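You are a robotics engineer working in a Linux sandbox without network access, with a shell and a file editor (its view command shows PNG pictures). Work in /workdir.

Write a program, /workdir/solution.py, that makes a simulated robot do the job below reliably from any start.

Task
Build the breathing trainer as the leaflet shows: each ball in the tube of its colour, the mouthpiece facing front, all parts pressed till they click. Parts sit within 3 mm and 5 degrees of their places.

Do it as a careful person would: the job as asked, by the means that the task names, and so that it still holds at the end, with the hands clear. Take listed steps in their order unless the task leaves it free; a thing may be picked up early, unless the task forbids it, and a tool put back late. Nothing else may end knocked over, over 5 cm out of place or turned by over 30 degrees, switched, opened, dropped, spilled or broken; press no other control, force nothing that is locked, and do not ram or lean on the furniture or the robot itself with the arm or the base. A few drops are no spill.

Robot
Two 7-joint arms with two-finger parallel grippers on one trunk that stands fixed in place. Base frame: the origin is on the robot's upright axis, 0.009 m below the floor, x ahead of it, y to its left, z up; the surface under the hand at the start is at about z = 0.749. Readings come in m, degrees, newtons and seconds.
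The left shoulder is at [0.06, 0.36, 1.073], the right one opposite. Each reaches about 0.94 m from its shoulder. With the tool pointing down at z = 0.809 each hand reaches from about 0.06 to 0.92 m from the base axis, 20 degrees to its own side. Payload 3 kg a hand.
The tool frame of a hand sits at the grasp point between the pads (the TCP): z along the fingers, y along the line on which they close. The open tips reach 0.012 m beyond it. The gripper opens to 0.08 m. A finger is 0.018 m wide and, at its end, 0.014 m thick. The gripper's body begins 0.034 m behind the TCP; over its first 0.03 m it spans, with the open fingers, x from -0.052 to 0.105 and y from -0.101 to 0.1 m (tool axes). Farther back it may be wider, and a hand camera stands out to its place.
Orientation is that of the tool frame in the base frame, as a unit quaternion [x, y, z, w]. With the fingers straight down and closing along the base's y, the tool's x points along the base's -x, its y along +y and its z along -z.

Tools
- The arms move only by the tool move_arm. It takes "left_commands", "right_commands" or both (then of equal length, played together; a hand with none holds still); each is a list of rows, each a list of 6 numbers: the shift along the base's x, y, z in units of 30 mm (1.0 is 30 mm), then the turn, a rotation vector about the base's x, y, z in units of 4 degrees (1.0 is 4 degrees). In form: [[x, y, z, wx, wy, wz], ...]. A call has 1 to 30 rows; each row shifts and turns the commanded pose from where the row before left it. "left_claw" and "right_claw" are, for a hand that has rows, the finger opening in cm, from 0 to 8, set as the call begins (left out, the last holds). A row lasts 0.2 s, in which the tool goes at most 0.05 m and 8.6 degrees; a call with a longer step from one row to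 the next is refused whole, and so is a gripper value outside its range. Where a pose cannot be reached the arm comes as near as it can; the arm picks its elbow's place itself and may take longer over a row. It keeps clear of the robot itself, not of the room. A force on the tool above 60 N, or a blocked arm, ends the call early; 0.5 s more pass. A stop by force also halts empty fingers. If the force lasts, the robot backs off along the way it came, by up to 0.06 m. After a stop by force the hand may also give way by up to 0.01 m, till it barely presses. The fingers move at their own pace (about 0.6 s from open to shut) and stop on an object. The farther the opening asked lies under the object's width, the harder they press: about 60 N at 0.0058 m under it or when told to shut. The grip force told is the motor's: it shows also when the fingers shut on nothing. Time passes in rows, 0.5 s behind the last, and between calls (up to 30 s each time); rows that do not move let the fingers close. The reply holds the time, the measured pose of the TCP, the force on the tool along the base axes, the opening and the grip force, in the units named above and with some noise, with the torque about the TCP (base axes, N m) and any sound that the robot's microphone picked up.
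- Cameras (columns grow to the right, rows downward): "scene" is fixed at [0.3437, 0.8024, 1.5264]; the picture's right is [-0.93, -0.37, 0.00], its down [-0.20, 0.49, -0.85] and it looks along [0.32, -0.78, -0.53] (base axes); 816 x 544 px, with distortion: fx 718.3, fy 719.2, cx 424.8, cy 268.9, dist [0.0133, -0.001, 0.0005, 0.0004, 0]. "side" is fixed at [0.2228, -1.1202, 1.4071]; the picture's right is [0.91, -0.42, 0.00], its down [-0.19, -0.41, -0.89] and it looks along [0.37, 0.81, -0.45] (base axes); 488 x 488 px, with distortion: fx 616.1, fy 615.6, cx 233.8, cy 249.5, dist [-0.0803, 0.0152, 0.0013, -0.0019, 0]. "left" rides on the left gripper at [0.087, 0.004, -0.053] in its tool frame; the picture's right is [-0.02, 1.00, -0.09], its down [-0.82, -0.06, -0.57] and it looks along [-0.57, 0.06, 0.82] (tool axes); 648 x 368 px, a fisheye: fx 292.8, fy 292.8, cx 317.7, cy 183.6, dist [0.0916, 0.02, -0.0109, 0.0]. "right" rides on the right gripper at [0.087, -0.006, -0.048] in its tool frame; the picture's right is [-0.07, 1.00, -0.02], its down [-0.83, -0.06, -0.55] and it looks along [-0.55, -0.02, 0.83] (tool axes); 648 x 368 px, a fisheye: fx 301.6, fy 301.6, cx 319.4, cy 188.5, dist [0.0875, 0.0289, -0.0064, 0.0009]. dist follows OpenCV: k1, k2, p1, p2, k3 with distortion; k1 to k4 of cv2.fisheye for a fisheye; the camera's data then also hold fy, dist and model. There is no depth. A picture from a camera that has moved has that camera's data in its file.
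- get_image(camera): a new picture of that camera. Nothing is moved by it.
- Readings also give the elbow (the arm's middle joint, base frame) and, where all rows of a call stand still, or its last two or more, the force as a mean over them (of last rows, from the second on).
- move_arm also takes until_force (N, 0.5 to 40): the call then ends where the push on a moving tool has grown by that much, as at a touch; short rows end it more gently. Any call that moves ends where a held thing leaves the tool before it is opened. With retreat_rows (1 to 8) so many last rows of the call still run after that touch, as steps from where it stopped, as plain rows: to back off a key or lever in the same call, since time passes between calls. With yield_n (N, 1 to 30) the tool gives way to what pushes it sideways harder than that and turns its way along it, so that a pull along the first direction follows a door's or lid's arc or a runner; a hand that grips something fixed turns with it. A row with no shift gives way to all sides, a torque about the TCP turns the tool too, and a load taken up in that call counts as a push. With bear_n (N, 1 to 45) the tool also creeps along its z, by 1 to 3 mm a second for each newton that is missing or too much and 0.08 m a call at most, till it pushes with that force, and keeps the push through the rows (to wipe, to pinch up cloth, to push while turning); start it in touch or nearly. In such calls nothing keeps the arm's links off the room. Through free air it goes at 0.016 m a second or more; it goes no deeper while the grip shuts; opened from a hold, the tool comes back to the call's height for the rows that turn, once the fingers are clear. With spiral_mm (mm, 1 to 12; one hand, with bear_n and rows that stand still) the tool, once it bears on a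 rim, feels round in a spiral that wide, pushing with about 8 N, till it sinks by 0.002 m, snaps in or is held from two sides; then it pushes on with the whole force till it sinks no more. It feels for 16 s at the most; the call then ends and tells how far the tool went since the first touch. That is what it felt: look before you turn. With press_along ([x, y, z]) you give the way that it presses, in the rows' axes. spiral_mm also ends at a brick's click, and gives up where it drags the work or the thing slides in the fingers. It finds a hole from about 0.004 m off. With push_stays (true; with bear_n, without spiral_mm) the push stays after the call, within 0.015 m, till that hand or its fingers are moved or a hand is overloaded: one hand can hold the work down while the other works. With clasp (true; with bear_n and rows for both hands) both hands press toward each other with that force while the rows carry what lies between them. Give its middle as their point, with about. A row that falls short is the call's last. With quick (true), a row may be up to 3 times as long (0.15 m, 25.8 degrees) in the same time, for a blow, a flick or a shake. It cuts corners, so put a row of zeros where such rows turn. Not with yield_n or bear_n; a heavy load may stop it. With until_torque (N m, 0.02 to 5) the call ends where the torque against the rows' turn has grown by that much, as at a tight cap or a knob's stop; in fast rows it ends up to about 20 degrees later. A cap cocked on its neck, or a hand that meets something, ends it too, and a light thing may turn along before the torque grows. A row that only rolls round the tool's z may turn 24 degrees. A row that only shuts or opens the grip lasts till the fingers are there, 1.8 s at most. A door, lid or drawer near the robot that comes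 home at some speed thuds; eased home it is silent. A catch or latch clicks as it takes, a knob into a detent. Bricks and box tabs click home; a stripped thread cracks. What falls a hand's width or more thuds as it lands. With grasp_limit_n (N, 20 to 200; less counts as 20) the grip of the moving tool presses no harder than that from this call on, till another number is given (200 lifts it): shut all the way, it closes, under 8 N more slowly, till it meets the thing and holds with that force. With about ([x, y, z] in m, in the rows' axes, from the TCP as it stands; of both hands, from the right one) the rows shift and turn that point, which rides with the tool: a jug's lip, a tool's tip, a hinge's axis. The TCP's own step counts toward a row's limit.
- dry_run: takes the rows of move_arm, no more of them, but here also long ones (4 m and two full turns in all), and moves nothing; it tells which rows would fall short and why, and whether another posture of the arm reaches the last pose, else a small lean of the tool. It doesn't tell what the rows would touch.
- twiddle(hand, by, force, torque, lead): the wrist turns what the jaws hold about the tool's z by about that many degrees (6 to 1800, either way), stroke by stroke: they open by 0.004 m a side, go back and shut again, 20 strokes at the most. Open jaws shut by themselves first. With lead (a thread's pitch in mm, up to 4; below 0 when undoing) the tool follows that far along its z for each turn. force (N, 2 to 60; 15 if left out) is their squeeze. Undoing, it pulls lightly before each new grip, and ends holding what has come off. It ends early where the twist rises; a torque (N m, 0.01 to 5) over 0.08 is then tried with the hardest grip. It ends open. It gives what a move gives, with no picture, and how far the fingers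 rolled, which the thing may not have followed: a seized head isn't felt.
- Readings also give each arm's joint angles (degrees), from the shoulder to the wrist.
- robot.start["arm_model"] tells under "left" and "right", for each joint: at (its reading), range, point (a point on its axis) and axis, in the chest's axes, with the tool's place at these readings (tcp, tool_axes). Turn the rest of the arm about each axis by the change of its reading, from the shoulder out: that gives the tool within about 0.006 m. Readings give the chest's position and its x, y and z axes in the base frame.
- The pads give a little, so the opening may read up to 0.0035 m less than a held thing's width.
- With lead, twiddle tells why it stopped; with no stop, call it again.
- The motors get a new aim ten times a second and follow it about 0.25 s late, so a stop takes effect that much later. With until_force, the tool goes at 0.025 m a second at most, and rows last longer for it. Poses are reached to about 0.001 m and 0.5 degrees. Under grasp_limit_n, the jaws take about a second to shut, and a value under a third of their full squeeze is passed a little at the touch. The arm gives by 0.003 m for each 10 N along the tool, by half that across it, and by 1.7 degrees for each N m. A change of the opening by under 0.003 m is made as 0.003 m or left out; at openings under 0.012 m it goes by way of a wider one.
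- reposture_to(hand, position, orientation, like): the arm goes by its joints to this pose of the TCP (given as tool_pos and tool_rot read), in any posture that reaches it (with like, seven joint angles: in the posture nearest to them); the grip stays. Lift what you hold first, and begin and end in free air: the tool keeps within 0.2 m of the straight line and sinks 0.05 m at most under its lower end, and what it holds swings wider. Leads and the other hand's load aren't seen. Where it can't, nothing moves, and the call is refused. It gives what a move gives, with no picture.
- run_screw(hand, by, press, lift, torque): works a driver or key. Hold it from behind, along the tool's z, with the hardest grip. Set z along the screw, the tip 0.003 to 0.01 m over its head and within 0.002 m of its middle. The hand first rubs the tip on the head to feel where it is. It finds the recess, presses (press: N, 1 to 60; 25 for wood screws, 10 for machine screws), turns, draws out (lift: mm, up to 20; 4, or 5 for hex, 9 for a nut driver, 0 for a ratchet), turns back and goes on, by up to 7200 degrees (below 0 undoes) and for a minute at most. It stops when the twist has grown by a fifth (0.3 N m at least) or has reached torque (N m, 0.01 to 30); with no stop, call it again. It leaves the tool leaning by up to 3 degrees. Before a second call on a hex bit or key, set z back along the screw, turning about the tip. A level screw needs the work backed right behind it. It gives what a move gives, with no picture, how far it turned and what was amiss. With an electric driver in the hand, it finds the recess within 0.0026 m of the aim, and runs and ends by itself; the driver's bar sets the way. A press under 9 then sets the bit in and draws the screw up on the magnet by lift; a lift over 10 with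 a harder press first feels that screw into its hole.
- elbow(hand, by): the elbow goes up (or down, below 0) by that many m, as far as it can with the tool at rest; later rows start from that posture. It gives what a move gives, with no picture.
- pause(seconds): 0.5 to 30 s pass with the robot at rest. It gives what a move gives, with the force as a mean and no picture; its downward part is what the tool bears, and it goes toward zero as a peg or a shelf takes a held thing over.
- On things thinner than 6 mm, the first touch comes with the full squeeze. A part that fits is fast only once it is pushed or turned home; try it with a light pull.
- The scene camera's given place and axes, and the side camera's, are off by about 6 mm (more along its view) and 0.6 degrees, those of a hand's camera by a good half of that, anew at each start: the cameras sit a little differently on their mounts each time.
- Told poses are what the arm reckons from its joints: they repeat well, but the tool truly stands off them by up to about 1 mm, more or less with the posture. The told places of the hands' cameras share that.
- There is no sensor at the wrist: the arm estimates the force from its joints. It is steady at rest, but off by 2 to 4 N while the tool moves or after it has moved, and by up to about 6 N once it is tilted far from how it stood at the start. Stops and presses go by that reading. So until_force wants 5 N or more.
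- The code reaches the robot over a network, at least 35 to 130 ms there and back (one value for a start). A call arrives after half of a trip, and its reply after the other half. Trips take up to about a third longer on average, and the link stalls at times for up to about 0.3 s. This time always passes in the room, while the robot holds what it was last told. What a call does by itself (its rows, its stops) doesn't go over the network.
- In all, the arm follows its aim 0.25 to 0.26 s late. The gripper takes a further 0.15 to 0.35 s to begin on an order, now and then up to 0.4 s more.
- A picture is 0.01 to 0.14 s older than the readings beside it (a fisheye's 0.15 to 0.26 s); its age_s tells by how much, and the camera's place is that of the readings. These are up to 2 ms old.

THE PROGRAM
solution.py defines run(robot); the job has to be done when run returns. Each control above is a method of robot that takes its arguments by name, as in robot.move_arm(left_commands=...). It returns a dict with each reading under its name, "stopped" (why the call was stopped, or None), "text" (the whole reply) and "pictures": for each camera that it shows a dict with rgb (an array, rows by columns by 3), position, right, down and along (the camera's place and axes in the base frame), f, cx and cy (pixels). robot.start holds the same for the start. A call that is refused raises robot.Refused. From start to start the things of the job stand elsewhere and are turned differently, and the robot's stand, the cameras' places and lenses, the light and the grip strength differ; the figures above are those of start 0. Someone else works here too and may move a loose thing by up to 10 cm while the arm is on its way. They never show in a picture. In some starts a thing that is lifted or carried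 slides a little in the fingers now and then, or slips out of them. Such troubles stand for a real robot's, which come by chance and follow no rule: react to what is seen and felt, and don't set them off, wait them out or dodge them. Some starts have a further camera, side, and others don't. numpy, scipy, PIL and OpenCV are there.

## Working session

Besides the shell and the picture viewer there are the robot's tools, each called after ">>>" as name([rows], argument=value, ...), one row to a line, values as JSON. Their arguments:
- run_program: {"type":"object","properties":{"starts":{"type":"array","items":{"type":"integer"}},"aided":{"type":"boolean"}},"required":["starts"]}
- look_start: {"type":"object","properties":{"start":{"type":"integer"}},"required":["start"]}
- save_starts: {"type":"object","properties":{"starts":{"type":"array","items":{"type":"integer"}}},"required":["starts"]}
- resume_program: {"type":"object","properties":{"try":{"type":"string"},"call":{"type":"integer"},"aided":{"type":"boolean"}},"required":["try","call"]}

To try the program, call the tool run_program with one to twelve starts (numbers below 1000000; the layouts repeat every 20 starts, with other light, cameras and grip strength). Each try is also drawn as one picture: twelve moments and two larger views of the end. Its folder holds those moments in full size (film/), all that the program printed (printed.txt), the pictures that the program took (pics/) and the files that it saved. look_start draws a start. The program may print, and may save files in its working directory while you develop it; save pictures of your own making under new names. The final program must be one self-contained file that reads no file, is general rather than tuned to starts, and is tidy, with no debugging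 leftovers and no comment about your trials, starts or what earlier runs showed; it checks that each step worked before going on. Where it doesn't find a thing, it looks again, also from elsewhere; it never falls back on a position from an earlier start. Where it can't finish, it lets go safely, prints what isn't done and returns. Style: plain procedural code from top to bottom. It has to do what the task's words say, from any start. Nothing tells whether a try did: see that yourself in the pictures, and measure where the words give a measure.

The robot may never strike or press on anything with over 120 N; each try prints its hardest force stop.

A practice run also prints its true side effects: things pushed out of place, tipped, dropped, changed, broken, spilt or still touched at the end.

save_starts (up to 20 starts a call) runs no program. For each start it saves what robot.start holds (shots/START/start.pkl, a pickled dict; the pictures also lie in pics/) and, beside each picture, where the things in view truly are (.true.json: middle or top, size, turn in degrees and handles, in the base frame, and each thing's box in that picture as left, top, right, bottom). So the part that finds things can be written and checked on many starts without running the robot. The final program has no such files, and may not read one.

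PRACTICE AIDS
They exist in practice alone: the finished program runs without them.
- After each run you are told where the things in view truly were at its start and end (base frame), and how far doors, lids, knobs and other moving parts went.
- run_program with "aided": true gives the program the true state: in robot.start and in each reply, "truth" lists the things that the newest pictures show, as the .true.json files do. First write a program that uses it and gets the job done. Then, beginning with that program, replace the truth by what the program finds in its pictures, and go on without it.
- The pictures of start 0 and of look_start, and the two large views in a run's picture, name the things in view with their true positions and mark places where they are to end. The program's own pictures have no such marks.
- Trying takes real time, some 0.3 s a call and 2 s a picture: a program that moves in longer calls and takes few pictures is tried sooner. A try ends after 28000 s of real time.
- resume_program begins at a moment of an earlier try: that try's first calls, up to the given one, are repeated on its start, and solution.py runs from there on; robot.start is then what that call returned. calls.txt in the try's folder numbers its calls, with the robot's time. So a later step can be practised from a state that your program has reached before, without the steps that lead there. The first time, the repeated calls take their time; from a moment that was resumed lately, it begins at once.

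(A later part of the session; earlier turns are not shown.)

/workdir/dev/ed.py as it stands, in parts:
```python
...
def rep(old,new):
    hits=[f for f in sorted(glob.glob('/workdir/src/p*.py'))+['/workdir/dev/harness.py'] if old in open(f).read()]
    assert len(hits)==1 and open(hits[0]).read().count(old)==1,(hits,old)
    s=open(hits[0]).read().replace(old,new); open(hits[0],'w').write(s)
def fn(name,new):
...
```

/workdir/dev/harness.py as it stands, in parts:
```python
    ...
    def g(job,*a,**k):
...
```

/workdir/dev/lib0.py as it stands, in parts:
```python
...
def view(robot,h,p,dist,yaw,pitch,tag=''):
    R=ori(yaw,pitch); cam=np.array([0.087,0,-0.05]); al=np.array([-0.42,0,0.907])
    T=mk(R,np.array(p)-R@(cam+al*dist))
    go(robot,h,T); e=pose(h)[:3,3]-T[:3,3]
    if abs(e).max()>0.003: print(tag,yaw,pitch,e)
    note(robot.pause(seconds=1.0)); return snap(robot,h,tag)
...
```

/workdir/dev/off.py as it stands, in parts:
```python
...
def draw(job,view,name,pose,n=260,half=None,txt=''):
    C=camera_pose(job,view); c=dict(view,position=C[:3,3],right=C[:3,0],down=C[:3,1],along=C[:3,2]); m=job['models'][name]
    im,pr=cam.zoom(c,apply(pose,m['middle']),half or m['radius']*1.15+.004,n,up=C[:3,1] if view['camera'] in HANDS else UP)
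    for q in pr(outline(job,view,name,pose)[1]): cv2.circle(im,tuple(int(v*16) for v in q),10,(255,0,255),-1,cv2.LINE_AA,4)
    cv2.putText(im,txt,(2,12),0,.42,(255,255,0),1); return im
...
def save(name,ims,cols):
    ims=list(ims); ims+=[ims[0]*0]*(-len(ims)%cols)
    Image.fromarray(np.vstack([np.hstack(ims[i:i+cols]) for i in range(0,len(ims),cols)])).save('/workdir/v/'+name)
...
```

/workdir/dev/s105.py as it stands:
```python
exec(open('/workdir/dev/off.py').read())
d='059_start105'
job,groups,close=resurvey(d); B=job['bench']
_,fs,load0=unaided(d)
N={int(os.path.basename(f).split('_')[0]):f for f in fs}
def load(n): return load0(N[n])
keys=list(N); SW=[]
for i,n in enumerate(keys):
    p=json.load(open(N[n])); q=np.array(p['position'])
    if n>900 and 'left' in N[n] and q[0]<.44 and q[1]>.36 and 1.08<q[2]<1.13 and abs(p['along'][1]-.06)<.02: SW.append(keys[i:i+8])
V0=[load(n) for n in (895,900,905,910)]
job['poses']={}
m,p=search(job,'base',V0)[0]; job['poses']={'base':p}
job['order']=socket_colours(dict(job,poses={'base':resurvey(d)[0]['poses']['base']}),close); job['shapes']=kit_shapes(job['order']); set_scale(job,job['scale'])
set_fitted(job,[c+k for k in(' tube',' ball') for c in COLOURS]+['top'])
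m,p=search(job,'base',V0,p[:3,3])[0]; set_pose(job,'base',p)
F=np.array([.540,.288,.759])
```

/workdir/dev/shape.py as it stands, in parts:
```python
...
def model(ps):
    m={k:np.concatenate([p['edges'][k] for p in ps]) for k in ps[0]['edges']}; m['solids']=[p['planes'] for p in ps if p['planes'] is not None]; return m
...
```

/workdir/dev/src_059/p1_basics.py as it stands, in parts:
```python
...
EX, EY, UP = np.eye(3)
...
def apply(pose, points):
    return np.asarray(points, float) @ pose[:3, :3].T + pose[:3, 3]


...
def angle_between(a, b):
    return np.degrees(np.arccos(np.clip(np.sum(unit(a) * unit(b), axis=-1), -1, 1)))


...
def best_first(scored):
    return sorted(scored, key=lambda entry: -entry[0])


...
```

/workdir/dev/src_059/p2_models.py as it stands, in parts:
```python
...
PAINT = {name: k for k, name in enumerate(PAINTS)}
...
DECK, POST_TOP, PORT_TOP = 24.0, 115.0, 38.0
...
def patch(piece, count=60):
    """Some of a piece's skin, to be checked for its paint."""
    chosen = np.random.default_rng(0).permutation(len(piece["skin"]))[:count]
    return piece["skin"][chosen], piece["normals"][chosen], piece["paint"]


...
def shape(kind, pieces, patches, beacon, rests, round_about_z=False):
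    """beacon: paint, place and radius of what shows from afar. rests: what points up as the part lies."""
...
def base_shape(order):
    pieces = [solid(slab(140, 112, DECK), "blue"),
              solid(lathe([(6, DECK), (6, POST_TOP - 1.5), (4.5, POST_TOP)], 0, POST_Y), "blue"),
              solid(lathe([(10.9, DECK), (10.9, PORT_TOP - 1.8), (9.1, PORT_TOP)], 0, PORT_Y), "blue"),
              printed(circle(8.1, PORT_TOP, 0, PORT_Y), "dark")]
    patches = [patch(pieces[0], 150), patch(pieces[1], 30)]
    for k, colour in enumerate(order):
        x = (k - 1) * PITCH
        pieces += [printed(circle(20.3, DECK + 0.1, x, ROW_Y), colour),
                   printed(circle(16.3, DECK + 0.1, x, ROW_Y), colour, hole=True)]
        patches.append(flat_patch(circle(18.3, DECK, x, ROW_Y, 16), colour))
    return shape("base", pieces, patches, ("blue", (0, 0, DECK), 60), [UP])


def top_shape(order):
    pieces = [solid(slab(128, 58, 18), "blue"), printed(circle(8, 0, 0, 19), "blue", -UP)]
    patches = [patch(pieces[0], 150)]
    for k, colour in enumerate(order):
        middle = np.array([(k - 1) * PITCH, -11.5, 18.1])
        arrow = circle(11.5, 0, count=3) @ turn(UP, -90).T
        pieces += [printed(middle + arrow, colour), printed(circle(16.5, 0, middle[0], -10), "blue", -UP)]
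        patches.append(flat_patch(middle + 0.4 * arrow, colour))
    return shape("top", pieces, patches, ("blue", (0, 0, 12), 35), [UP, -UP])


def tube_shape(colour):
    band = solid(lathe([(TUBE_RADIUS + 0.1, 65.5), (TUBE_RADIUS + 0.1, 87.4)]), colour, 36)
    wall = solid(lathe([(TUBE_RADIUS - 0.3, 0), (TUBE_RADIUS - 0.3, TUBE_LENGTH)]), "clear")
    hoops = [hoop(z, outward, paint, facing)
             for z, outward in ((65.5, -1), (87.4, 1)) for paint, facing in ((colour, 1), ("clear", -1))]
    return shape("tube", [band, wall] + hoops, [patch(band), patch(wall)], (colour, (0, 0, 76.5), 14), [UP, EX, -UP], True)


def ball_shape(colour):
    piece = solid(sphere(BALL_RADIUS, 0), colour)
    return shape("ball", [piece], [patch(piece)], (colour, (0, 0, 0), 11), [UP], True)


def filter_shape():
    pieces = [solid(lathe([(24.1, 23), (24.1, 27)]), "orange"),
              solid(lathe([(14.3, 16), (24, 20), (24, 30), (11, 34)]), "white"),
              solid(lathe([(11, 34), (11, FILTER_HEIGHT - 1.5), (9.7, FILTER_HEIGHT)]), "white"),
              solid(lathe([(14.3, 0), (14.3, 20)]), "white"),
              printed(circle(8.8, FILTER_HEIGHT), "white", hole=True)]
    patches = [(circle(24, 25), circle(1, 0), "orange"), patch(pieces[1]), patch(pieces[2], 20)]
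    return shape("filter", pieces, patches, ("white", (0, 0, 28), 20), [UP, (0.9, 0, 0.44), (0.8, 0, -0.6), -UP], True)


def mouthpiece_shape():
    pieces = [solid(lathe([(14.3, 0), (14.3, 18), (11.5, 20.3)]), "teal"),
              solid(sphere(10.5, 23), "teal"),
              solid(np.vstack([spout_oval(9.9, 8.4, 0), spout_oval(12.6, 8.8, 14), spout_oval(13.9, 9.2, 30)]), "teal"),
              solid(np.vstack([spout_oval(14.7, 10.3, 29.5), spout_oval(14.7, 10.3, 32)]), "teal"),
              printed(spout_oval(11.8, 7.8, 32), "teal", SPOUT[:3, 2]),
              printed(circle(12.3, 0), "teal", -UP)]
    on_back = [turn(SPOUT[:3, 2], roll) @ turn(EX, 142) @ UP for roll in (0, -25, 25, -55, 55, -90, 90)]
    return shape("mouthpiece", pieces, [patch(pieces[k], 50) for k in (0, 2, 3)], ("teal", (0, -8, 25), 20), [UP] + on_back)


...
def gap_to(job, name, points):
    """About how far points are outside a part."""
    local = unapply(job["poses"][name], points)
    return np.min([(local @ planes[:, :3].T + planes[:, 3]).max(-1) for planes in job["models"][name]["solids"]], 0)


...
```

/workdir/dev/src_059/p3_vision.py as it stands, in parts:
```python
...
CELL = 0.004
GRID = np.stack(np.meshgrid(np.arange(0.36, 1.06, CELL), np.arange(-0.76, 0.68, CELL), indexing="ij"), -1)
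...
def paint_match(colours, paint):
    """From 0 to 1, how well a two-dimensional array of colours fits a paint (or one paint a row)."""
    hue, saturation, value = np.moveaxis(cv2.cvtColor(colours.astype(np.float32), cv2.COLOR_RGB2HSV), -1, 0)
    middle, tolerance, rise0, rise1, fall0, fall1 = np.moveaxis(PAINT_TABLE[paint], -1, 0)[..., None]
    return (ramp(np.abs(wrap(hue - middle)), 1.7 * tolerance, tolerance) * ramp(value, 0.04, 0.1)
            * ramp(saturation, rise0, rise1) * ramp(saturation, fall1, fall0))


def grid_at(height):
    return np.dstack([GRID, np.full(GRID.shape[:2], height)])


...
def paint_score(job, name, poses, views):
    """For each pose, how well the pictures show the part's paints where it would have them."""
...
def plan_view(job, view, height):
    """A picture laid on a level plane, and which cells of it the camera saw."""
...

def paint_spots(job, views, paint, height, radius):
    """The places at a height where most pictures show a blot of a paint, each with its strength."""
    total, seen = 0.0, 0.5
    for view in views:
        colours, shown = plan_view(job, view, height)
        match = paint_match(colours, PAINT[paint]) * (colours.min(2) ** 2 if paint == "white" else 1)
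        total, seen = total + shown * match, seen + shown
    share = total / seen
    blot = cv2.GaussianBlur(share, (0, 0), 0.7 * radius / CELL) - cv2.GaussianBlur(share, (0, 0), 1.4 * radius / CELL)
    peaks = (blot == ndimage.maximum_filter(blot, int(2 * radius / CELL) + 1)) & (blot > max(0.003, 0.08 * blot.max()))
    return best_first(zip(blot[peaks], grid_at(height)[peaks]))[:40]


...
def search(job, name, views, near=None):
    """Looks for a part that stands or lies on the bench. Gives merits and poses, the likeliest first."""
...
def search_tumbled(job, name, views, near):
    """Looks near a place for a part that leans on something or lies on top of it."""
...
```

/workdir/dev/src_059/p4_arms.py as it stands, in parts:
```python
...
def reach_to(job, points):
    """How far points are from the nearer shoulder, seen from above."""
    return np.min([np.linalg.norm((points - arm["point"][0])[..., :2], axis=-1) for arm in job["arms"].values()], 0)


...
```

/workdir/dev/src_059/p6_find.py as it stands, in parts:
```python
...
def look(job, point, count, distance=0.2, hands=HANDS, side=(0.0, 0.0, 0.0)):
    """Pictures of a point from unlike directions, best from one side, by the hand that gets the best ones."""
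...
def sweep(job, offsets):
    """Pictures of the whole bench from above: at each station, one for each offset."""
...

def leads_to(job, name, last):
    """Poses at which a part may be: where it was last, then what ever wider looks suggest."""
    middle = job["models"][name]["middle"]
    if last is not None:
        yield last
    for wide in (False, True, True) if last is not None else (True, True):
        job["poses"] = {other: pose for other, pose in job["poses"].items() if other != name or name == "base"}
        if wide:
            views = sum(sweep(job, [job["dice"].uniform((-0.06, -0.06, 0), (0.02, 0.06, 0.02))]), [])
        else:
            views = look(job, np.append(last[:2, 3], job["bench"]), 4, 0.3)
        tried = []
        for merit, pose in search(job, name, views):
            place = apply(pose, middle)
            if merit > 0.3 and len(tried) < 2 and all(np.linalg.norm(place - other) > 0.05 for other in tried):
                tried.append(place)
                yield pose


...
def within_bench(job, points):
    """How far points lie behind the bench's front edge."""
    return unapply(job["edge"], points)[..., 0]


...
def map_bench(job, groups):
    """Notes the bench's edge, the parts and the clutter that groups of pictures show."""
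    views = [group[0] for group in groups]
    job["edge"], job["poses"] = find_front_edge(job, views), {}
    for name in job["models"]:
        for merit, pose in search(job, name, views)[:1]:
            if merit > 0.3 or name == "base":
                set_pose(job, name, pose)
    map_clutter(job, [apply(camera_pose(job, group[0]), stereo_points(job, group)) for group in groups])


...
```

View /workdir/v/m.png

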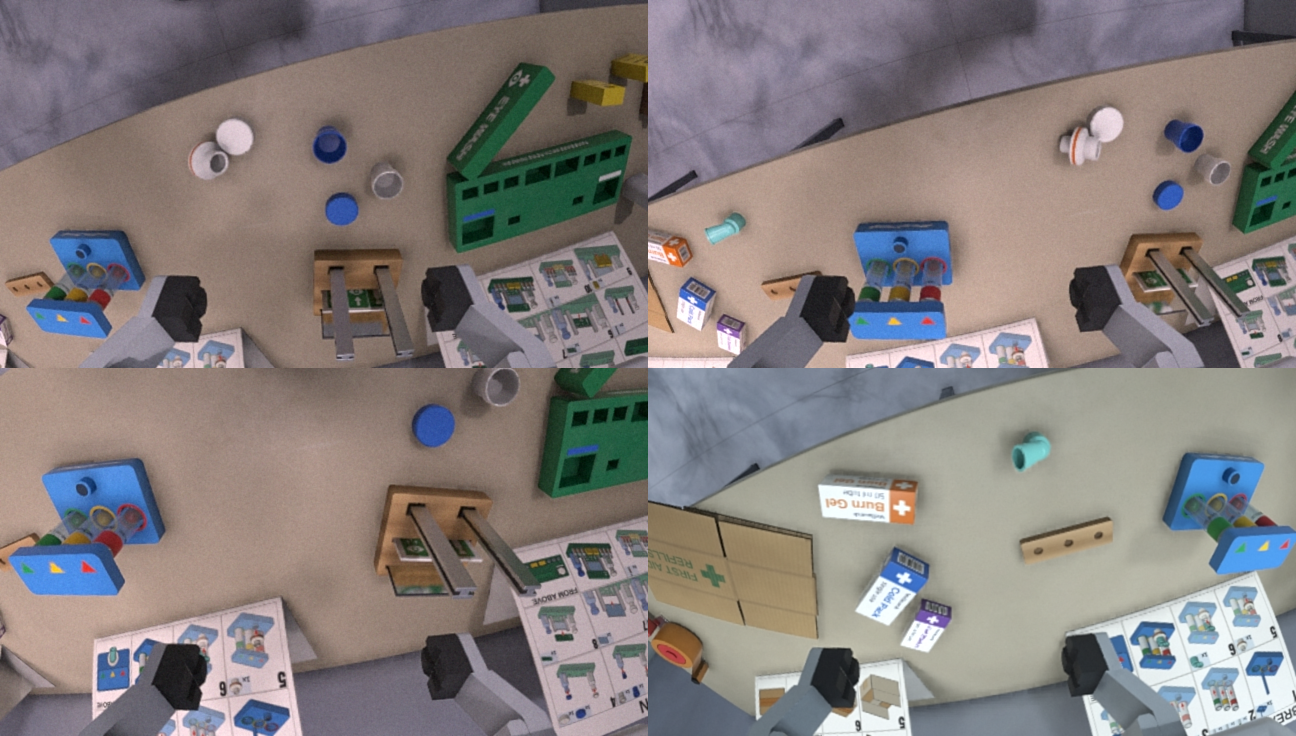

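```bash
cd /workdir && cat dev/ed.py; grep -n "beacon" src/*.py | cut -c1-170
```

```text
import glob
def rep(old,new):
    hits=[f for f in sorted(glob.glob('/workdir/src/p*.py'))+['/workdir/dev/harness.py'] if old in open(f).read()]
    assert len(hits)==1 and open(hits[0]).read().count(old)==1,(hits,old)
    s=open(hits[0]).read().replace(old,new); open(hits[0],'w').write(s)
def fn(name,new):
    import re
    for f in sorted(glob.glob('/workdir/src/p*.py')):
        s=open(f).read(); m=re.search(r'^def '+name+r'\(.*?(?=^\S|\Z)',s.replace('def '+name+'(','def '+name+'(',1),re.S|re.M) if False else re.search(r'^def '+name+r'\([^\n]*\n(?:(?: [^\n]*)?\n)*',s,re.M)
        if m:
            body=new.strip('\n'); end=m.end()==len(s)
            s=s[:m.start()]+(body+('\n' if end else '\n\n\n') if body else '')+s[m.end():]
            open(f,'w').write(s.rstrip('\n')+'\n'); return
    raise KeyError(name)
src/p2_models.py:106:def shape(kind, pieces, patches, beacon, rests, round_about_z=False):
src/p2_models.py:107:    """beacon: paint, place and radius of what shows from afar. rests: what points up as the part lies."""
src/p2_models.py:112:    return dict(model, type=kind, corners=corners, middle=middle, patches=patches, beacon=beacon,
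src/p2_models.py:186:    paint, place, radius = model["beacon"]
src/p2_models.py:187:    result["beacon"] = (paint, np.array(place) * k, radius * k)
src/p3_vision.py:307:def beacon_spots(job, name, views, height, near):
src/p3_vision.py:309:    paint, _, radius = job["models"][name]["beacon"]
src/p3_vision.py:344:    """The likeliest few poses of a part that rests in one way with its beacon near a spot."""
src/p3_vision.py:346:    _, beacon, radius = model["beacon"]
src/p3_vision.py:356:        poses.append(shifted([frame(rotation, spot - rotation @ beacon)] * len(jitter), jitter))
src/p3_vision.py:383:        height = apply(resting(job, name, swing(rest, UP), (0, 0)), model["beacon"][1])[2] + 0.005 * ("ball" in name)
src/p3_vision.py:386:            spots[level] = beacon_spots(job, name, views, height, near)
src/p3_vision.py:407:                       for spot in beacon_spots(job, name, views, job["bench"] + lift, near))[:5]
```

```bash
cd /workdir && cat > dev/e1.py <<'E'
exec(open('/workdir/dev/ed.py').read())
fn('paint_spots','''
def paint_plan(job, view, paint, height):
    """How much of a paint a picture shows in each cell of a level plane, and which cells it shows.

    White must be bright, and orange beside white. What an earlier picture from the same place shows is left out."""
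    colours, shown = plan_view(job, view, height)
    match = paint_match(colours, PAINT[paint])
    if paint in ("white", "orange"):
        white = paint_match(colours, PAINT["white"]) * colours.min(2) ** 2
        match = white if paint == "white" else match * ndimage.maximum_filter(white, 5)
    if "earlier" in view:
        match = np.maximum(match - paint_plan(job, view["earlier"], paint, height)[0], 0)
    return np.array([match * shown, shown])


def paint_spots(job, views, paint, height, radius):
    """The places at a height where most pictures show a blot of a paint, each with its strength."""
    total, seen = sum((paint_plan(job, view, paint, height) for view in views), np.zeros((2,) + GRID.shape[:2]))
    share = total / (seen + 0.5)
    blot = cv2.GaussianBlur(share, (0, 0), 0.7 * radius / CELL) - cv2.GaussianBlur(share, (0, 0), 1.4 * radius / CELL)
    peaks = (blot == ndimage.maximum_filter(blot, int(2 * radius / CELL) + 1)) & (blot > max(0.003, 0.08 * blot.max()))
    return best_first(zip(blot[peaks], grid_at(height)[peaks]))[:40]
''')
fn('beacon_spots','''
def beacon_spots(job, name, views, height, near):
    """Blots that may be a part's: near a place if one is given, in reach, and not on another part."""
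    (paints, _, radius), found = job["models"][name]["beacon"], []
    others = [other for other in job["poses"] if name not in (other, "base")]
    for paint in paints:
        found += [(strength, spot) for strength, spot in paint_spots(job, views, paint, height, radius)
                  if (near is None or np.linalg.norm((spot - near)[:2]) < 0.2) and reach_to(job, spot) < 0.95
                  and all(gap_to(job, other, spot) > 0 for other in others)][:10 if paint == "white" else 5]
    return found
''')
rep('("blue", (0, 0, DECK), 60)','(["blue"], (0, 0, DECK), 60)')
rep('("blue", (0, 0, 12), 35)','(["blue"], (0, 0, 12), 35)')
rep('''    return shape("tube", [band, wall] + hoops, [patch(band), patch(wall)], (colour, (0, 0, 76.5), 14), [UP, EX, -UP], True)''',
'''    beacon = ([colour], (0, 0, 76.5), 14)
    return shape("tube", [band, wall] + hoops, [patch(band), patch(wall)], beacon, [UP, EX, -UP], True)''')
rep('(colour, (0, 0, 0), 11)','([colour], (0, 0, 0), 11)')
rep('''    return shape("filter", pieces, patches, ("white", (0, 0, 28), 20), [UP, (0.9, 0, 0.44), (0.8, 0, -0.6), -UP], True)''',
'''    beacon = (["white", "orange"], (0, 0, 28), 20)
    return shape("filter", pieces, patches, beacon, [UP, (0.9, 0, 0.44), (0.8, 0, -0.6), -UP], True)''')
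rep('''    return shape("mouthpiece", pieces, [patch(pieces[k], 50) for k in (0, 2, 3)], ("teal", (0, -8, 25), 20), [UP] + on_back)''',
'''    beacon = (["teal"], (0, -8, 25), 20)
    return shape("mouthpiece", pieces, [patch(pieces[k], 50) for k in (0, 2, 3)], beacon, [UP] + on_back)''')
rep('beacon: paint, place','beacon: paints, place')
rep('''    paint, place, radius = model["beacon"]
    result["beacon"] = (paint, ''','''    paints, place, radius = model["beacon"]
    result["beacon"] = (paints, ''')
E
python3 dev/e1.py; cat > dev/t1.py <<'E'
exec(open('/workdir/dev/s105.py').read())
def show(r): return [(round(m,2),tuple(apply(p,job['models']['filter']['middle'])[:2].round(2))) for m,p in r[:5]]
for sw in SW:
    V=[load(n) for n in sw]
    print(sw[0],'O',[(round(s,3),tuple(q[:2].round(2))) for s,q in paint_spots(job,V,'orange',B+.024,.02)[:8]])
    t=time.time(); r=search(job,'filter',V); print('  ->',show(r),round(time.time()-t,1))
    W=[dict(v,earlier=g[0]) for v,g in zip(V,groups)]
    print('  chg',[(round(s,3),tuple(q[:2].round(2))) for s,q in paint_spots(job,W,'white',B+.024,.02)[:6]]); print('  ->',show(search(job,'filter',W)))
for ns in ([910,915,920,905],[895,900],[900,910,920,946]):
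    V=[load(n) for n in ns]; print(ns,show(search(job,'filter',V)))
E
python3 dev/t1.py
```

```text
1100 O [(0.183, (0.72, -0.4)), (0.024, (0.54, 0.28)), (0.015, (0.71, -0.48))]
  -> [(0.57, (0.54, 0.29)), (0.47, (0.54, 0.29)), (0.36, (0.94, 0.15)), (0.36, (0.71, -0.43)), (0.33, (0.99, -0.4))] 1.5
  chg [(0.07, (0.36, -0.7)), (0.069, (0.54, 0.29)), (0.066, (0.8, 0.65)), (0.058, (0.54, -0.64)), (0.057, (0.72, -0.44)), (0.057, (0.65, -0.76))]
  -> [(0.59, (0.54, 0.29)), (0.57, (0.54, 0.29)), (0.47, (0.54, 0.29)), (0.47, (0.54, 0.29)), (0.33, (0.54, 0.29))]
1232 O [(0.178, (0.72, -0.39)), (0.018, (0.81, 0.53)), (0.015, (0.54, 0.28))]
  -> [(0.55, (0.54, 0.29)), (0.47, (0.54, 0.29)), (0.33, (0.98, -0.4)), (0.33, (0.7, -0.46)), (0.33, (0.96, -0.39))] 1.5
  chg [(0.073, (0.81, 0.64)), (0.064, (0.37, -0.56)), (0.064, (0.36, -0.48)), (0.059, (0.41, 0.06)), (0.057, (0.54, 0.28)), (0.054, (0.36, -0.72))]
  -> [(0.55, (0.54, 0.29)), (0.55, (0.54, 0.29)), (0.45, (0.37, -0.15)), (0.35, (0.54, 0.29)), (0.35, (0.54, 0.29))]
1530 O [(0.181, (0.72, -0.4)), (0.021, (0.54, 0.28))]
  -> [(0.59, (0.54, 0.29)), (0.49, (0.54, 0.29)), (0.36, (0.94, 0.15)), (0.35, (0.94, 0.15)), (0.33, (0.93, 0.16))] 1.5
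  chg [(0.077, (0.36, -0.7)), (0.069, (0.54, 0.29)), (0.064, (0.65, -0.76)), (0.061, (0.54, -0.64)), (0.059, (0.81, 0.65)), (0.056, (0.36, -0.46))]
  -> [(0.59, (0.54, 0.29)), (0.59, (0.54, 0.29)), (0.49, (0.54, 0.29)), (0.48, (0.54, 0.29)), (0.39, (0.54, 0.29))]
1665 O [(0.181, (0.72, -0.4)), (0.02, (0.54, 0.28)), (0.016, (0.71, -0.48))]
  -> [(0.59, (0.54, 0.29)), (0.51, (0.54, 0.29)), (0.36, (0.98, -0.4)), (0.35, (0.93, 0.16)), (0.35, (0.94, 0.15))] 1.6
  chg [(0.075, (0.36, -0.69)), (0.069, (0.54, 0.29)), (0.069, (0.81, 0.64)), (0.058, (0.36, -0.47)), (0.053, (0.54, -0.65)), (0.052, (0.75, 0.18))]
  -> [(0.59, (0.54, 0.29)), (0.59, (0.54, 0.29)), (0.51, (0.54, 0.29)), (0.48, (0.54, 0.29)), (0.41, (0.54, 0.29))]
2160 O [(0.174, (0.72, -0.4)), (0.022, (0.54, 0.28)), (0.018, (0.71, -0.48))]
  -> [(0.61, (0.54, 0.29)), (0.49, (0.54, 0.29)), (0.38, (0.98, -0.4)), (0.35, (0.98, -0.4)), (0.34, (0.89, -0.47))] 1.6
  chg [(0.082, (0.36, -0.7)), (0.075, (0.54, 0.29)), (0.062, (0.36, -0.48)), (0.057, (0.86, -0.45)), (0.055, (1.03, -0.12)), (0.049, (0.39, 0.21))]
  -> [(0.61, (0.54, 0.29)), (0.61, (0.54, 0.29)), (0.51, (0.54, 0.29)), (0.49, (0.54, 0.29)), (0.34, (0.54, 0.29))]
4033 O [(0.167, (0.72, -0.4)), (0.021, (0.54, 0.29))]
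  -> [(0.56, (0.54, 0.29)), (0.49, (0.54, 0.29)), (0.36, (0.93, 0.16)), (0.35, (1.0, -0.41)), (0.34, (0.98, -0.4))] 1.7
  chg [(0.112, (0.81, 0.64)), (0.071, (0.36, -0.71)), (0.062, (0.54, 0.29)), (0.059, (0.91, 0.68)), (0.053, (0.39, -0.57)), (0.052, (0.89, -0.48))]
  -> [(0.56, (0.54, 0.29)), (0.39, (0.54, 0.29)), (0.34, (0.54, 0.29)), (0.33, (0.81, 0.64)), (0.33, (0.86, -0.45))]
[910, 915, 920, 905] [(0.66, (0.54, 0.29)), (0.5, (0.72, -0.41)), (0.5, (0.54, 0.29)), (0.41, (0.97, -0.4)), (0.39, (0.97, -0.38))]
[895, 900] [(0.38, (0.92, 0.16)), (0.37, (0.99, -0.4)), (0.35, (0.54, 0.32)), (0.34, (0.53, 0.29)), (0.32, (0.54, 0.29))]
[900, 910, 920, 946] [(0.64, (0.54, 0.29)), (0.4, (0.58, 0.52)), (0.39, (0.58, 0.52)), (0.38, (0.84, 0.58)), (0.37, (0.54, -0.28))]
```

```bash
cd /workdir && cat > dev/e1.py <<'E'
exec(open('/workdir/dev/ed.py').read())
rep('max(0.003, 0.08 * blot.max())','max(0.003, 0.05 * blot.max())')
fn('leads_to','''
def wider_looks(job, last):
    """Sets of pictures for a missing part: round where it was, against the first survey, and from other places."""
    if last is not None:
        yield look(job, np.append(last[:2, 3], job["bench"]), 4, 0.3)
        yield [dict(group[0], earlier=view) for group, view in zip(sweep(job, [(0, 0, 0)]), job["first views"])]
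    for _ in range(2):
        yield sum(sweep(job, [job["dice"].uniform((-0.06, -0.06, 0), (0.02, 0.06, 0.02))]), [])


def leads_to(job, name, last):
    """Poses at which a part may be: where it was last, then what ever wider looks suggest."""
    if last is not None:
        yield last
    for views in wider_looks(job, last):
        job["poses"] = {other: pose for other, pose in job["poses"].items() if other != name or name == "base"}
        tried = []
        for merit, pose in search(job, name, views):
            place = apply(pose, job["models"][name]["middle"])
            if (merit > 0.3 and len(tried) < 2 and within_bench(job, place) > -0.02
                    and all(np.linalg.norm(place - other) > 0.05 for other in tried)):
                tried.append(place)
                yield pose
''')
rep('''    views = [group[0] for group in groups]
    balance_colours''','''    views = job["first views"] = [group[0] for group in groups]
    balance_colours''')
E
python3 dev/e1.py; cat > dev/t1.py <<'E'
exec(open('/workdir/dev/s105.py').read())
C=[l.split() for l in open('/workdir/runs/059_start105/calls.txt')]
ks=list(N)
for a,b in zip(ks,ks[1:]):
    if a>900 and b-a>11:
        p=json.load(open(N[a])); print(a,b,np.array(p['position']),np.array(p['along']))
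E
python3 dev/t1.py; sed -n 1,60p src/p5_room.py
```

```text
1022 1034 [0.922 0.305 0.991] [-0.244 -0.283 -0.927]
1316 1328 [0.744 0.072 0.938] [ 0.715  0.323 -0.62 ]
1933 1945 [0.82  0.005 0.986] [-0.578  0.15  -0.802]
2763 2776 [ 0.633 -0.288  0.978] [ 0.32  -0.525 -0.789]
2863 2875 [0.82  0.005 0.987] [-0.579  0.142 -0.803]
3254 3273 [ 0.809 -0.465  0.898] [-0.552  0.127 -0.824]
4158 4170 [0.934 0.056 1.01 ] [-0.134 -0.019 -0.991]


# ---------------------------------------------------------------- room for the hand

FINGER_BOXES = 6
FINGER_TIP = 0.012


def hand_boxes(job, hand, width):
    """Lower and upper corners of boxes that cover the hand, in its tool frame; the fingers come first."""
    inner = 500 * width
    finger = [((-9, inner, -10), (9, inner + 14, 1000 * FINGER_TIP)),
              ((-10, inner + 2, -24), (10, inner + 21, -10)),
              ((-11, inner + 2, -40), (11, inner + 27, -24))]
    finger += [((x0, -y1, z0), (x1, -y0, z1)) for (x0, y0, z0), (x1, y1, z1) in finger]
    lens = 1000 * job["lenses"][hand][:3, 3]
    body = [((-21, -102, -70), (21, 102, -37)),
            ((-31, -104, -110), (31, 104, -70)),
            ((-52, -20, -76), (-21, 20, -34)),
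            (lens - (17, 16, 9), lens + (17, 16, 9)),
            (lens - (9, 16, 17), lens + (9, 16, 17)),
            ((21, -12, -100), (80, 12, -52)),
            ((-55, -55, -200), (55, 55, -110))]
    boxes = np.array(finger + body) / 1000
    return boxes[:, 0], boxes[:, 1]


def stereo_points(job, views):
    """Points on textured surfaces in the first picture's camera frame, from pictures a few centimetres apart."""
    u, v = np.meshgrid(np.arange(-262, 262) / 250, np.arange(-154, 154) / 250)
    angle, eye = np.hypot(u, v), camera_pose(job, views[0])
    rays = np.dstack([u * np.sinc(angle / np.pi), v * np.sinc(angle / np.pi), np.cos(angle)])
    few_rays = cv2.resize(rays, None, fx=0.25, fy=0.25, interpolation=cv2.INTER_AREA)
    roots = [np.sqrt(view["rgb"].astype(np.float32) + 10) for view in views]
    details = [cv2.GaussianBlur(root, (0, 0), 0.8) - cv2.GaussianBlur(root, (0, 0), 2.5) for root in roots]

    def laid_on_rays(k, nearness):
        pixels = project(job, views[k], apply(eye, few_rays / nearness)).astype(np.float32)
        return cv2.remap(details[k], cv2.resize(pixels, None, fx=4, fy=4), None, cv2.INTER_LINEAR)

    def energy(image):
        return cv2.blur(image * image, (7, 7))[::2, ::2].sum(2)

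    first, levels = laid_on_rays(0, 1.0), np.arange(0.05, 8.5, 0.07)
    costs = np.array([sum(energy(laid_on_rays(k, level) - first) for k in range(1, len(views))) for level in levels])
    best, least = costs.argmin(0), costs.min(0)
    rival = np.where(np.abs(np.arange(len(levels))[:, None, None] - best) > 3, costs, np.inf).min(0)
    own = (first[::2, ::2] ** 2).sum(2)
    sure = ((least < 0.8 * energy(first)) & (rival > 2 * least) & (best > 15) & (best < len(levels) - 1)
            & (own > 0.7 * energy(first)) & (own > 8 * np.median(own)))
    before, here, after = (costs[(best[sure] + k,) + np.nonzero(sure)] for k in (-1, 0, 1))
    nearness = levels[best[sure]] + 0.035 * (before - after) / (before - 2 * here + after + 1e-9)
    return rays[::2, ::2][sure] / nearness[:, None]


def thinned(points, spacing):
    return points[np.unique(np.round(points / spacing), axis=0, return_index=True)[1]]


def obstacles(job, *but):
```

```bash
cd /workdir && cat > dev/t1.py <<'E'
exec(open('/workdir/dev/s105.py').read())
ks=[k for k in N if 3215<k<=3280]; print(ks)
V=[load(k) for k in ks]
i=ks.index(3254)
W=V[i-4:i]
r=search(job,'filter',W,np.array([.72,-.43,B]))+search_tumbled(job,'filter',W,np.array([.72,-.43,B])); r=best_first(r)
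print([(round(m,2),apply(p,job['models']['filter']['middle'])) for m,p in r[:4]])
save('m.png',[draw(job,v,'filter',r[0][1],half=.06) for v in V[i-4:i+1]],5)
E
python3 dev/t1.py
```

```text
[3217, 3222, 3227, 3232, 3237, 3242, 3247, 3254, 3273, 3278]
[(0.27, array([ 0.856, -0.431,  0.763])), (0.26, array([ 0.909, -0.446,  0.759])), (0.25, array([ 0.866, -0.425,  0.761])), (0.24, array([ 0.851, -0.416,  0.806]))]
```

View /workdir/v/m.png

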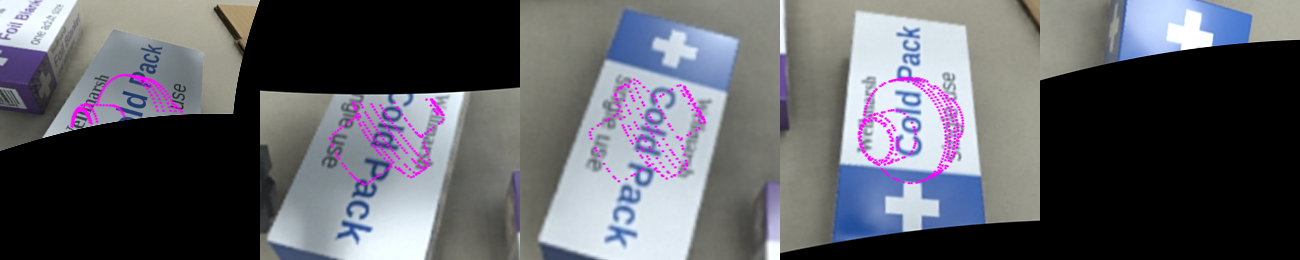

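```bash
cd /workdir && cat > dev/t1.py <<'E'
exec(open('/workdir/dev/s105.py').read())
G=np.array([.71,-.44,B+.02])
ks=[]
for n in N:
    if n<1140 or n>3260: continue
    p=json.load(open(N[n])); q=np.array(p['position'])
    if angle_between(G-q,np.array(p['along']))<28 and np.linalg.norm(G-q)<.33: ks.append(n)
print(ks)
grp=[[ks[0]]]
for k in ks[1:]:
    if k-grp[-1][-1]<8 and len(grp[-1])<4: grp[-1].append(k)
    else: grp.append([k])
ims=[]
for g in grp:
    if len(g)<2: continue
    for W in ([load(k) for k in g[:2]],[load(k) for k in g]):
        r=best_first(search(job,'filter',W,G)+(search_tumbled(job,'filter',W,G) if len(W)>2 else []))
        m,p=r[0]
        sc=[paint_score(dict(job,models={'f':dict(patches=[pa])}),'f',p[None],W)[0].round(2) for pa in job['models']['filter']['patches']]
        print(g,len(W),round(m,2),apply(p,job['models']['filter']['middle']),sc)
        if m>.4: ims+=[draw(job,v,'filter',p,half=.05,txt='%.2f'%m) for v in W[:2]]
save('m.png',ims[:10],5)
E
python3 dev/t1.py
```

```text
[1145, 1150, 1155, 1160, 1506, 1512, 1517, 1522, 1600, 1605, 1610, 1615, 1640, 1645, 1650, 1655, 1809, 1819, 1824, 1829, 1834, 1965, 1970, 1975, 1980, 2005, 2010, 2015, 2020, 2072, 2077, 2082, 2087, 2112, 2117, 2122, 2127, 2224, 2229, 2234, 2239, 2265, 2270, 2275, 2280, 2407, 2412, 2417, 2422, 2447, 2452, 2457, 2462, 2537, 2542, 2547, 2552, 2577, 2582, 2587, 2592, 2687, 2692, 2697, 2702, 2727, 2733, 2738, 2743, 2748, 2753, 2758, 2763, 2905, 2915, 2920, 2925, 2930, 2955, 2960, 2965, 2970, 3084, 3089, 3094, 3099, 3171, 3177, 3182, 3187, 3212, 3217, 3222, 3227, 3254]
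[1145, 1150, 1155, 1160] 2 0.42 [ 0.876 -0.434  0.761] [0.02, 0.95, 0.93]
[1145, 1150, 1155, 1160] 4 0.33 [ 0.882 -0.469  0.758] [0.01, 0.84, 0.91]
[1506, 1512, 1517, 1522] 2 0.33 [ 0.874 -0.435  0.757] [0.04, 0.87, 0.76]
[1506, 1512, 1517, 1522] 4 0.33 [ 0.859 -0.435  0.759] [0.01, 0.74, 0.93]
[1600, 1605, 1610, 1615] 2 0.34 [ 0.598 -0.381  0.761] [0.02, 0.97, 0.96]
[1600, 1605, 1610, 1615] 4 0.27 [ 0.86  -0.429  0.761] [0.01, 0.81, 0.95]
[1640, 1645, 1650, 1655] 2 0.32 [ 0.891 -0.454  0.759] [0.02, 0.93, 0.72]
[1640, 1645, 1650, 1655] 4 0.32 [ 0.88  -0.462  0.761] [0.01, 0.92, 0.88]
[1819, 1824, 1829, 1834] 2 0.33 [ 0.905 -0.44   0.76 ] [0.3, 0.94, 0.46]
[1819, 1824, 1829, 1834] 4 0.29 [ 0.707 -0.447  0.759] [0.25, 0.79, 0.86]
[1965, 1970, 1975, 1980] 2 0.3 [ 0.706 -0.449  0.759] [0.2, 0.83, 0.96]
[1965, 1970, 1975, 1980] 4 0.28 [ 0.705 -0.451  0.759] [0.13, 0.82, 0.95]
[2005, 2010, 2015, 2020] 2 0.26 [ 0.608 -0.399  0.761] [0.04, 0.91, 0.95]
[2005, 2010, 2015, 2020] 4 0.26 [ 0.887 -0.464  0.759] [0.01, 0.92, 0.96]
[2072, 2077, 2082, 2087] 2 0.33 [ 0.879 -0.433  0.76 ] [0.02, 0.94, 0.94]
[2072, 2077, 2082, 2087] 4 0.3 [ 0.711 -0.451  0.759] [0.27, 0.71, 0.93]
[2112, 2117, 2122, 2127] 2 0.32 [ 0.578 -0.365  0.76 ] [0.3, 0.94, 0.77]
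[2112, 2117, 2122, 2127] 4 0.29 [ 0.581 -0.373  0.761] [0.01, 0.97, 0.96]
[2224, 2229, 2234, 2239] 2 0.32 [ 0.568 -0.296  0.76 ] [0.02, 0.82, 0.7]
[2224, 2229, 2234, 2239] 4 0.33 [ 0.864 -0.43   0.758] [0.01, 0.83, 0.94]
[2265, 2270, 2275, 2280] 2 0.37 [ 0.859 -0.438  0.759] [0.3, 0.86, 0.86]
[2265, 2270, 2275, 2280] 4 0.35 [ 0.855 -0.445  0.76 ] [0.01, 0.93, 0.94]
[2407, 2412, 2417, 2422] 2 0.33 [ 0.654 -0.604  0.757] [0.03, 0.97, 0.91]
[2407, 2412, 2417, 2422] 4 0.28 [ 0.889 -0.463  0.761] [0.01, 0.92, 0.92]
[2447, 2452, 2457, 2462] 2 0.27 [ 0.875 -0.46   0.762] [0.01, 0.93, 0.93]
[2447, 2452, 2457, 2462] 4 0.28 [ 0.703 -0.466  0.76 ] [0.37, 0.74, 0.78]
[2537, 2542, 2547, 2552] 2 0.34 [ 0.868 -0.443  0.762] [0.3, 0.9, 0.48]
[2537, 2542, 2547, 2552] 4 0.3 [ 0.85  -0.438  0.762] [0.01, 0.95, 0.97]
[2577, 2582, 2587, 2592] 2 0.29 [ 0.627 -0.521  0.758] [0.3, 0.95, 0.9]
[2577, 2582, 2587, 2592] 4 0.28 [ 0.56  -0.331  0.759] [0.05, 0.97, 0.97]
[2687, 2692, 2697, 2702] 2 0.32 [ 0.883 -0.461  0.761] [0.15, 0.93, 0.89]
[2687, 2692, 2697, 2702] 4 0.31 [ 0.878 -0.46   0.761] [0.01, 0.98, 0.88]
[2727, 2733, 2738, 2743] 2 0.35 [ 0.568 -0.296  0.759] [0.02, 0.83, 0.74]
[2727, 2733, 2738, 2743] 4 0.34 [ 0.716 -0.42   0.758] [0.29, 0.78, 0.9]
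[2748, 2753, 2758, 2763] 2 0.32 [ 0.885 -0.424  0.763] [0.03, 0.81, 0.89]
[2748, 2753, 2758, 2763] 4 0.32 [ 0.857 -0.439  0.762] [0.01, 0.8, 0.88]
[2915, 2920, 2925, 2930] 2 0.32 [ 0.574 -0.36   0.76 ] [0.04, 0.95, 0.92]
[2915, 2920, 2925, 2930] 4 0.3 [ 0.883 -0.471  0.76 ] [0.01, 0.95, 0.9]
[2955, 2960, 2965, 2970] 2 0.33 [ 0.651 -0.547  0.76 ] [0.04, 0.92, 0.93]
[2955, 2960, 2965, 2970] 4 0.29 [ 0.561 -0.331  0.757] [0.3, 0.96, 0.84]
[3084, 3089, 3094, 3099] 2 0.35 [ 0.907 -0.445  0.76 ] [0.02, 0.89, 0.94]
[3084, 3089, 3094, 3099] 4 0.32 [ 0.855 -0.44   0.784] [0.01, 0.94, 0.96]
[3171, 3177, 3182, 3187] 2 0.32 [ 0.595 -0.317  0.759] [0.3, 0.85, 0.8]
[3171, 3177, 3182, 3187] 4 0.31 [ 0.551 -0.35   0.758] [0.06, 0.97, 0.96]
[3212, 3217, 3222, 3227] 2 0.29 [ 0.603 -0.378  0.759] [0.15, 0.93, 0.95]
[3212, 3217, 3222, 3227] 4 0.28 [ 0.881 -0.472  0.758] [0.01, 0.89, 0.92]
```

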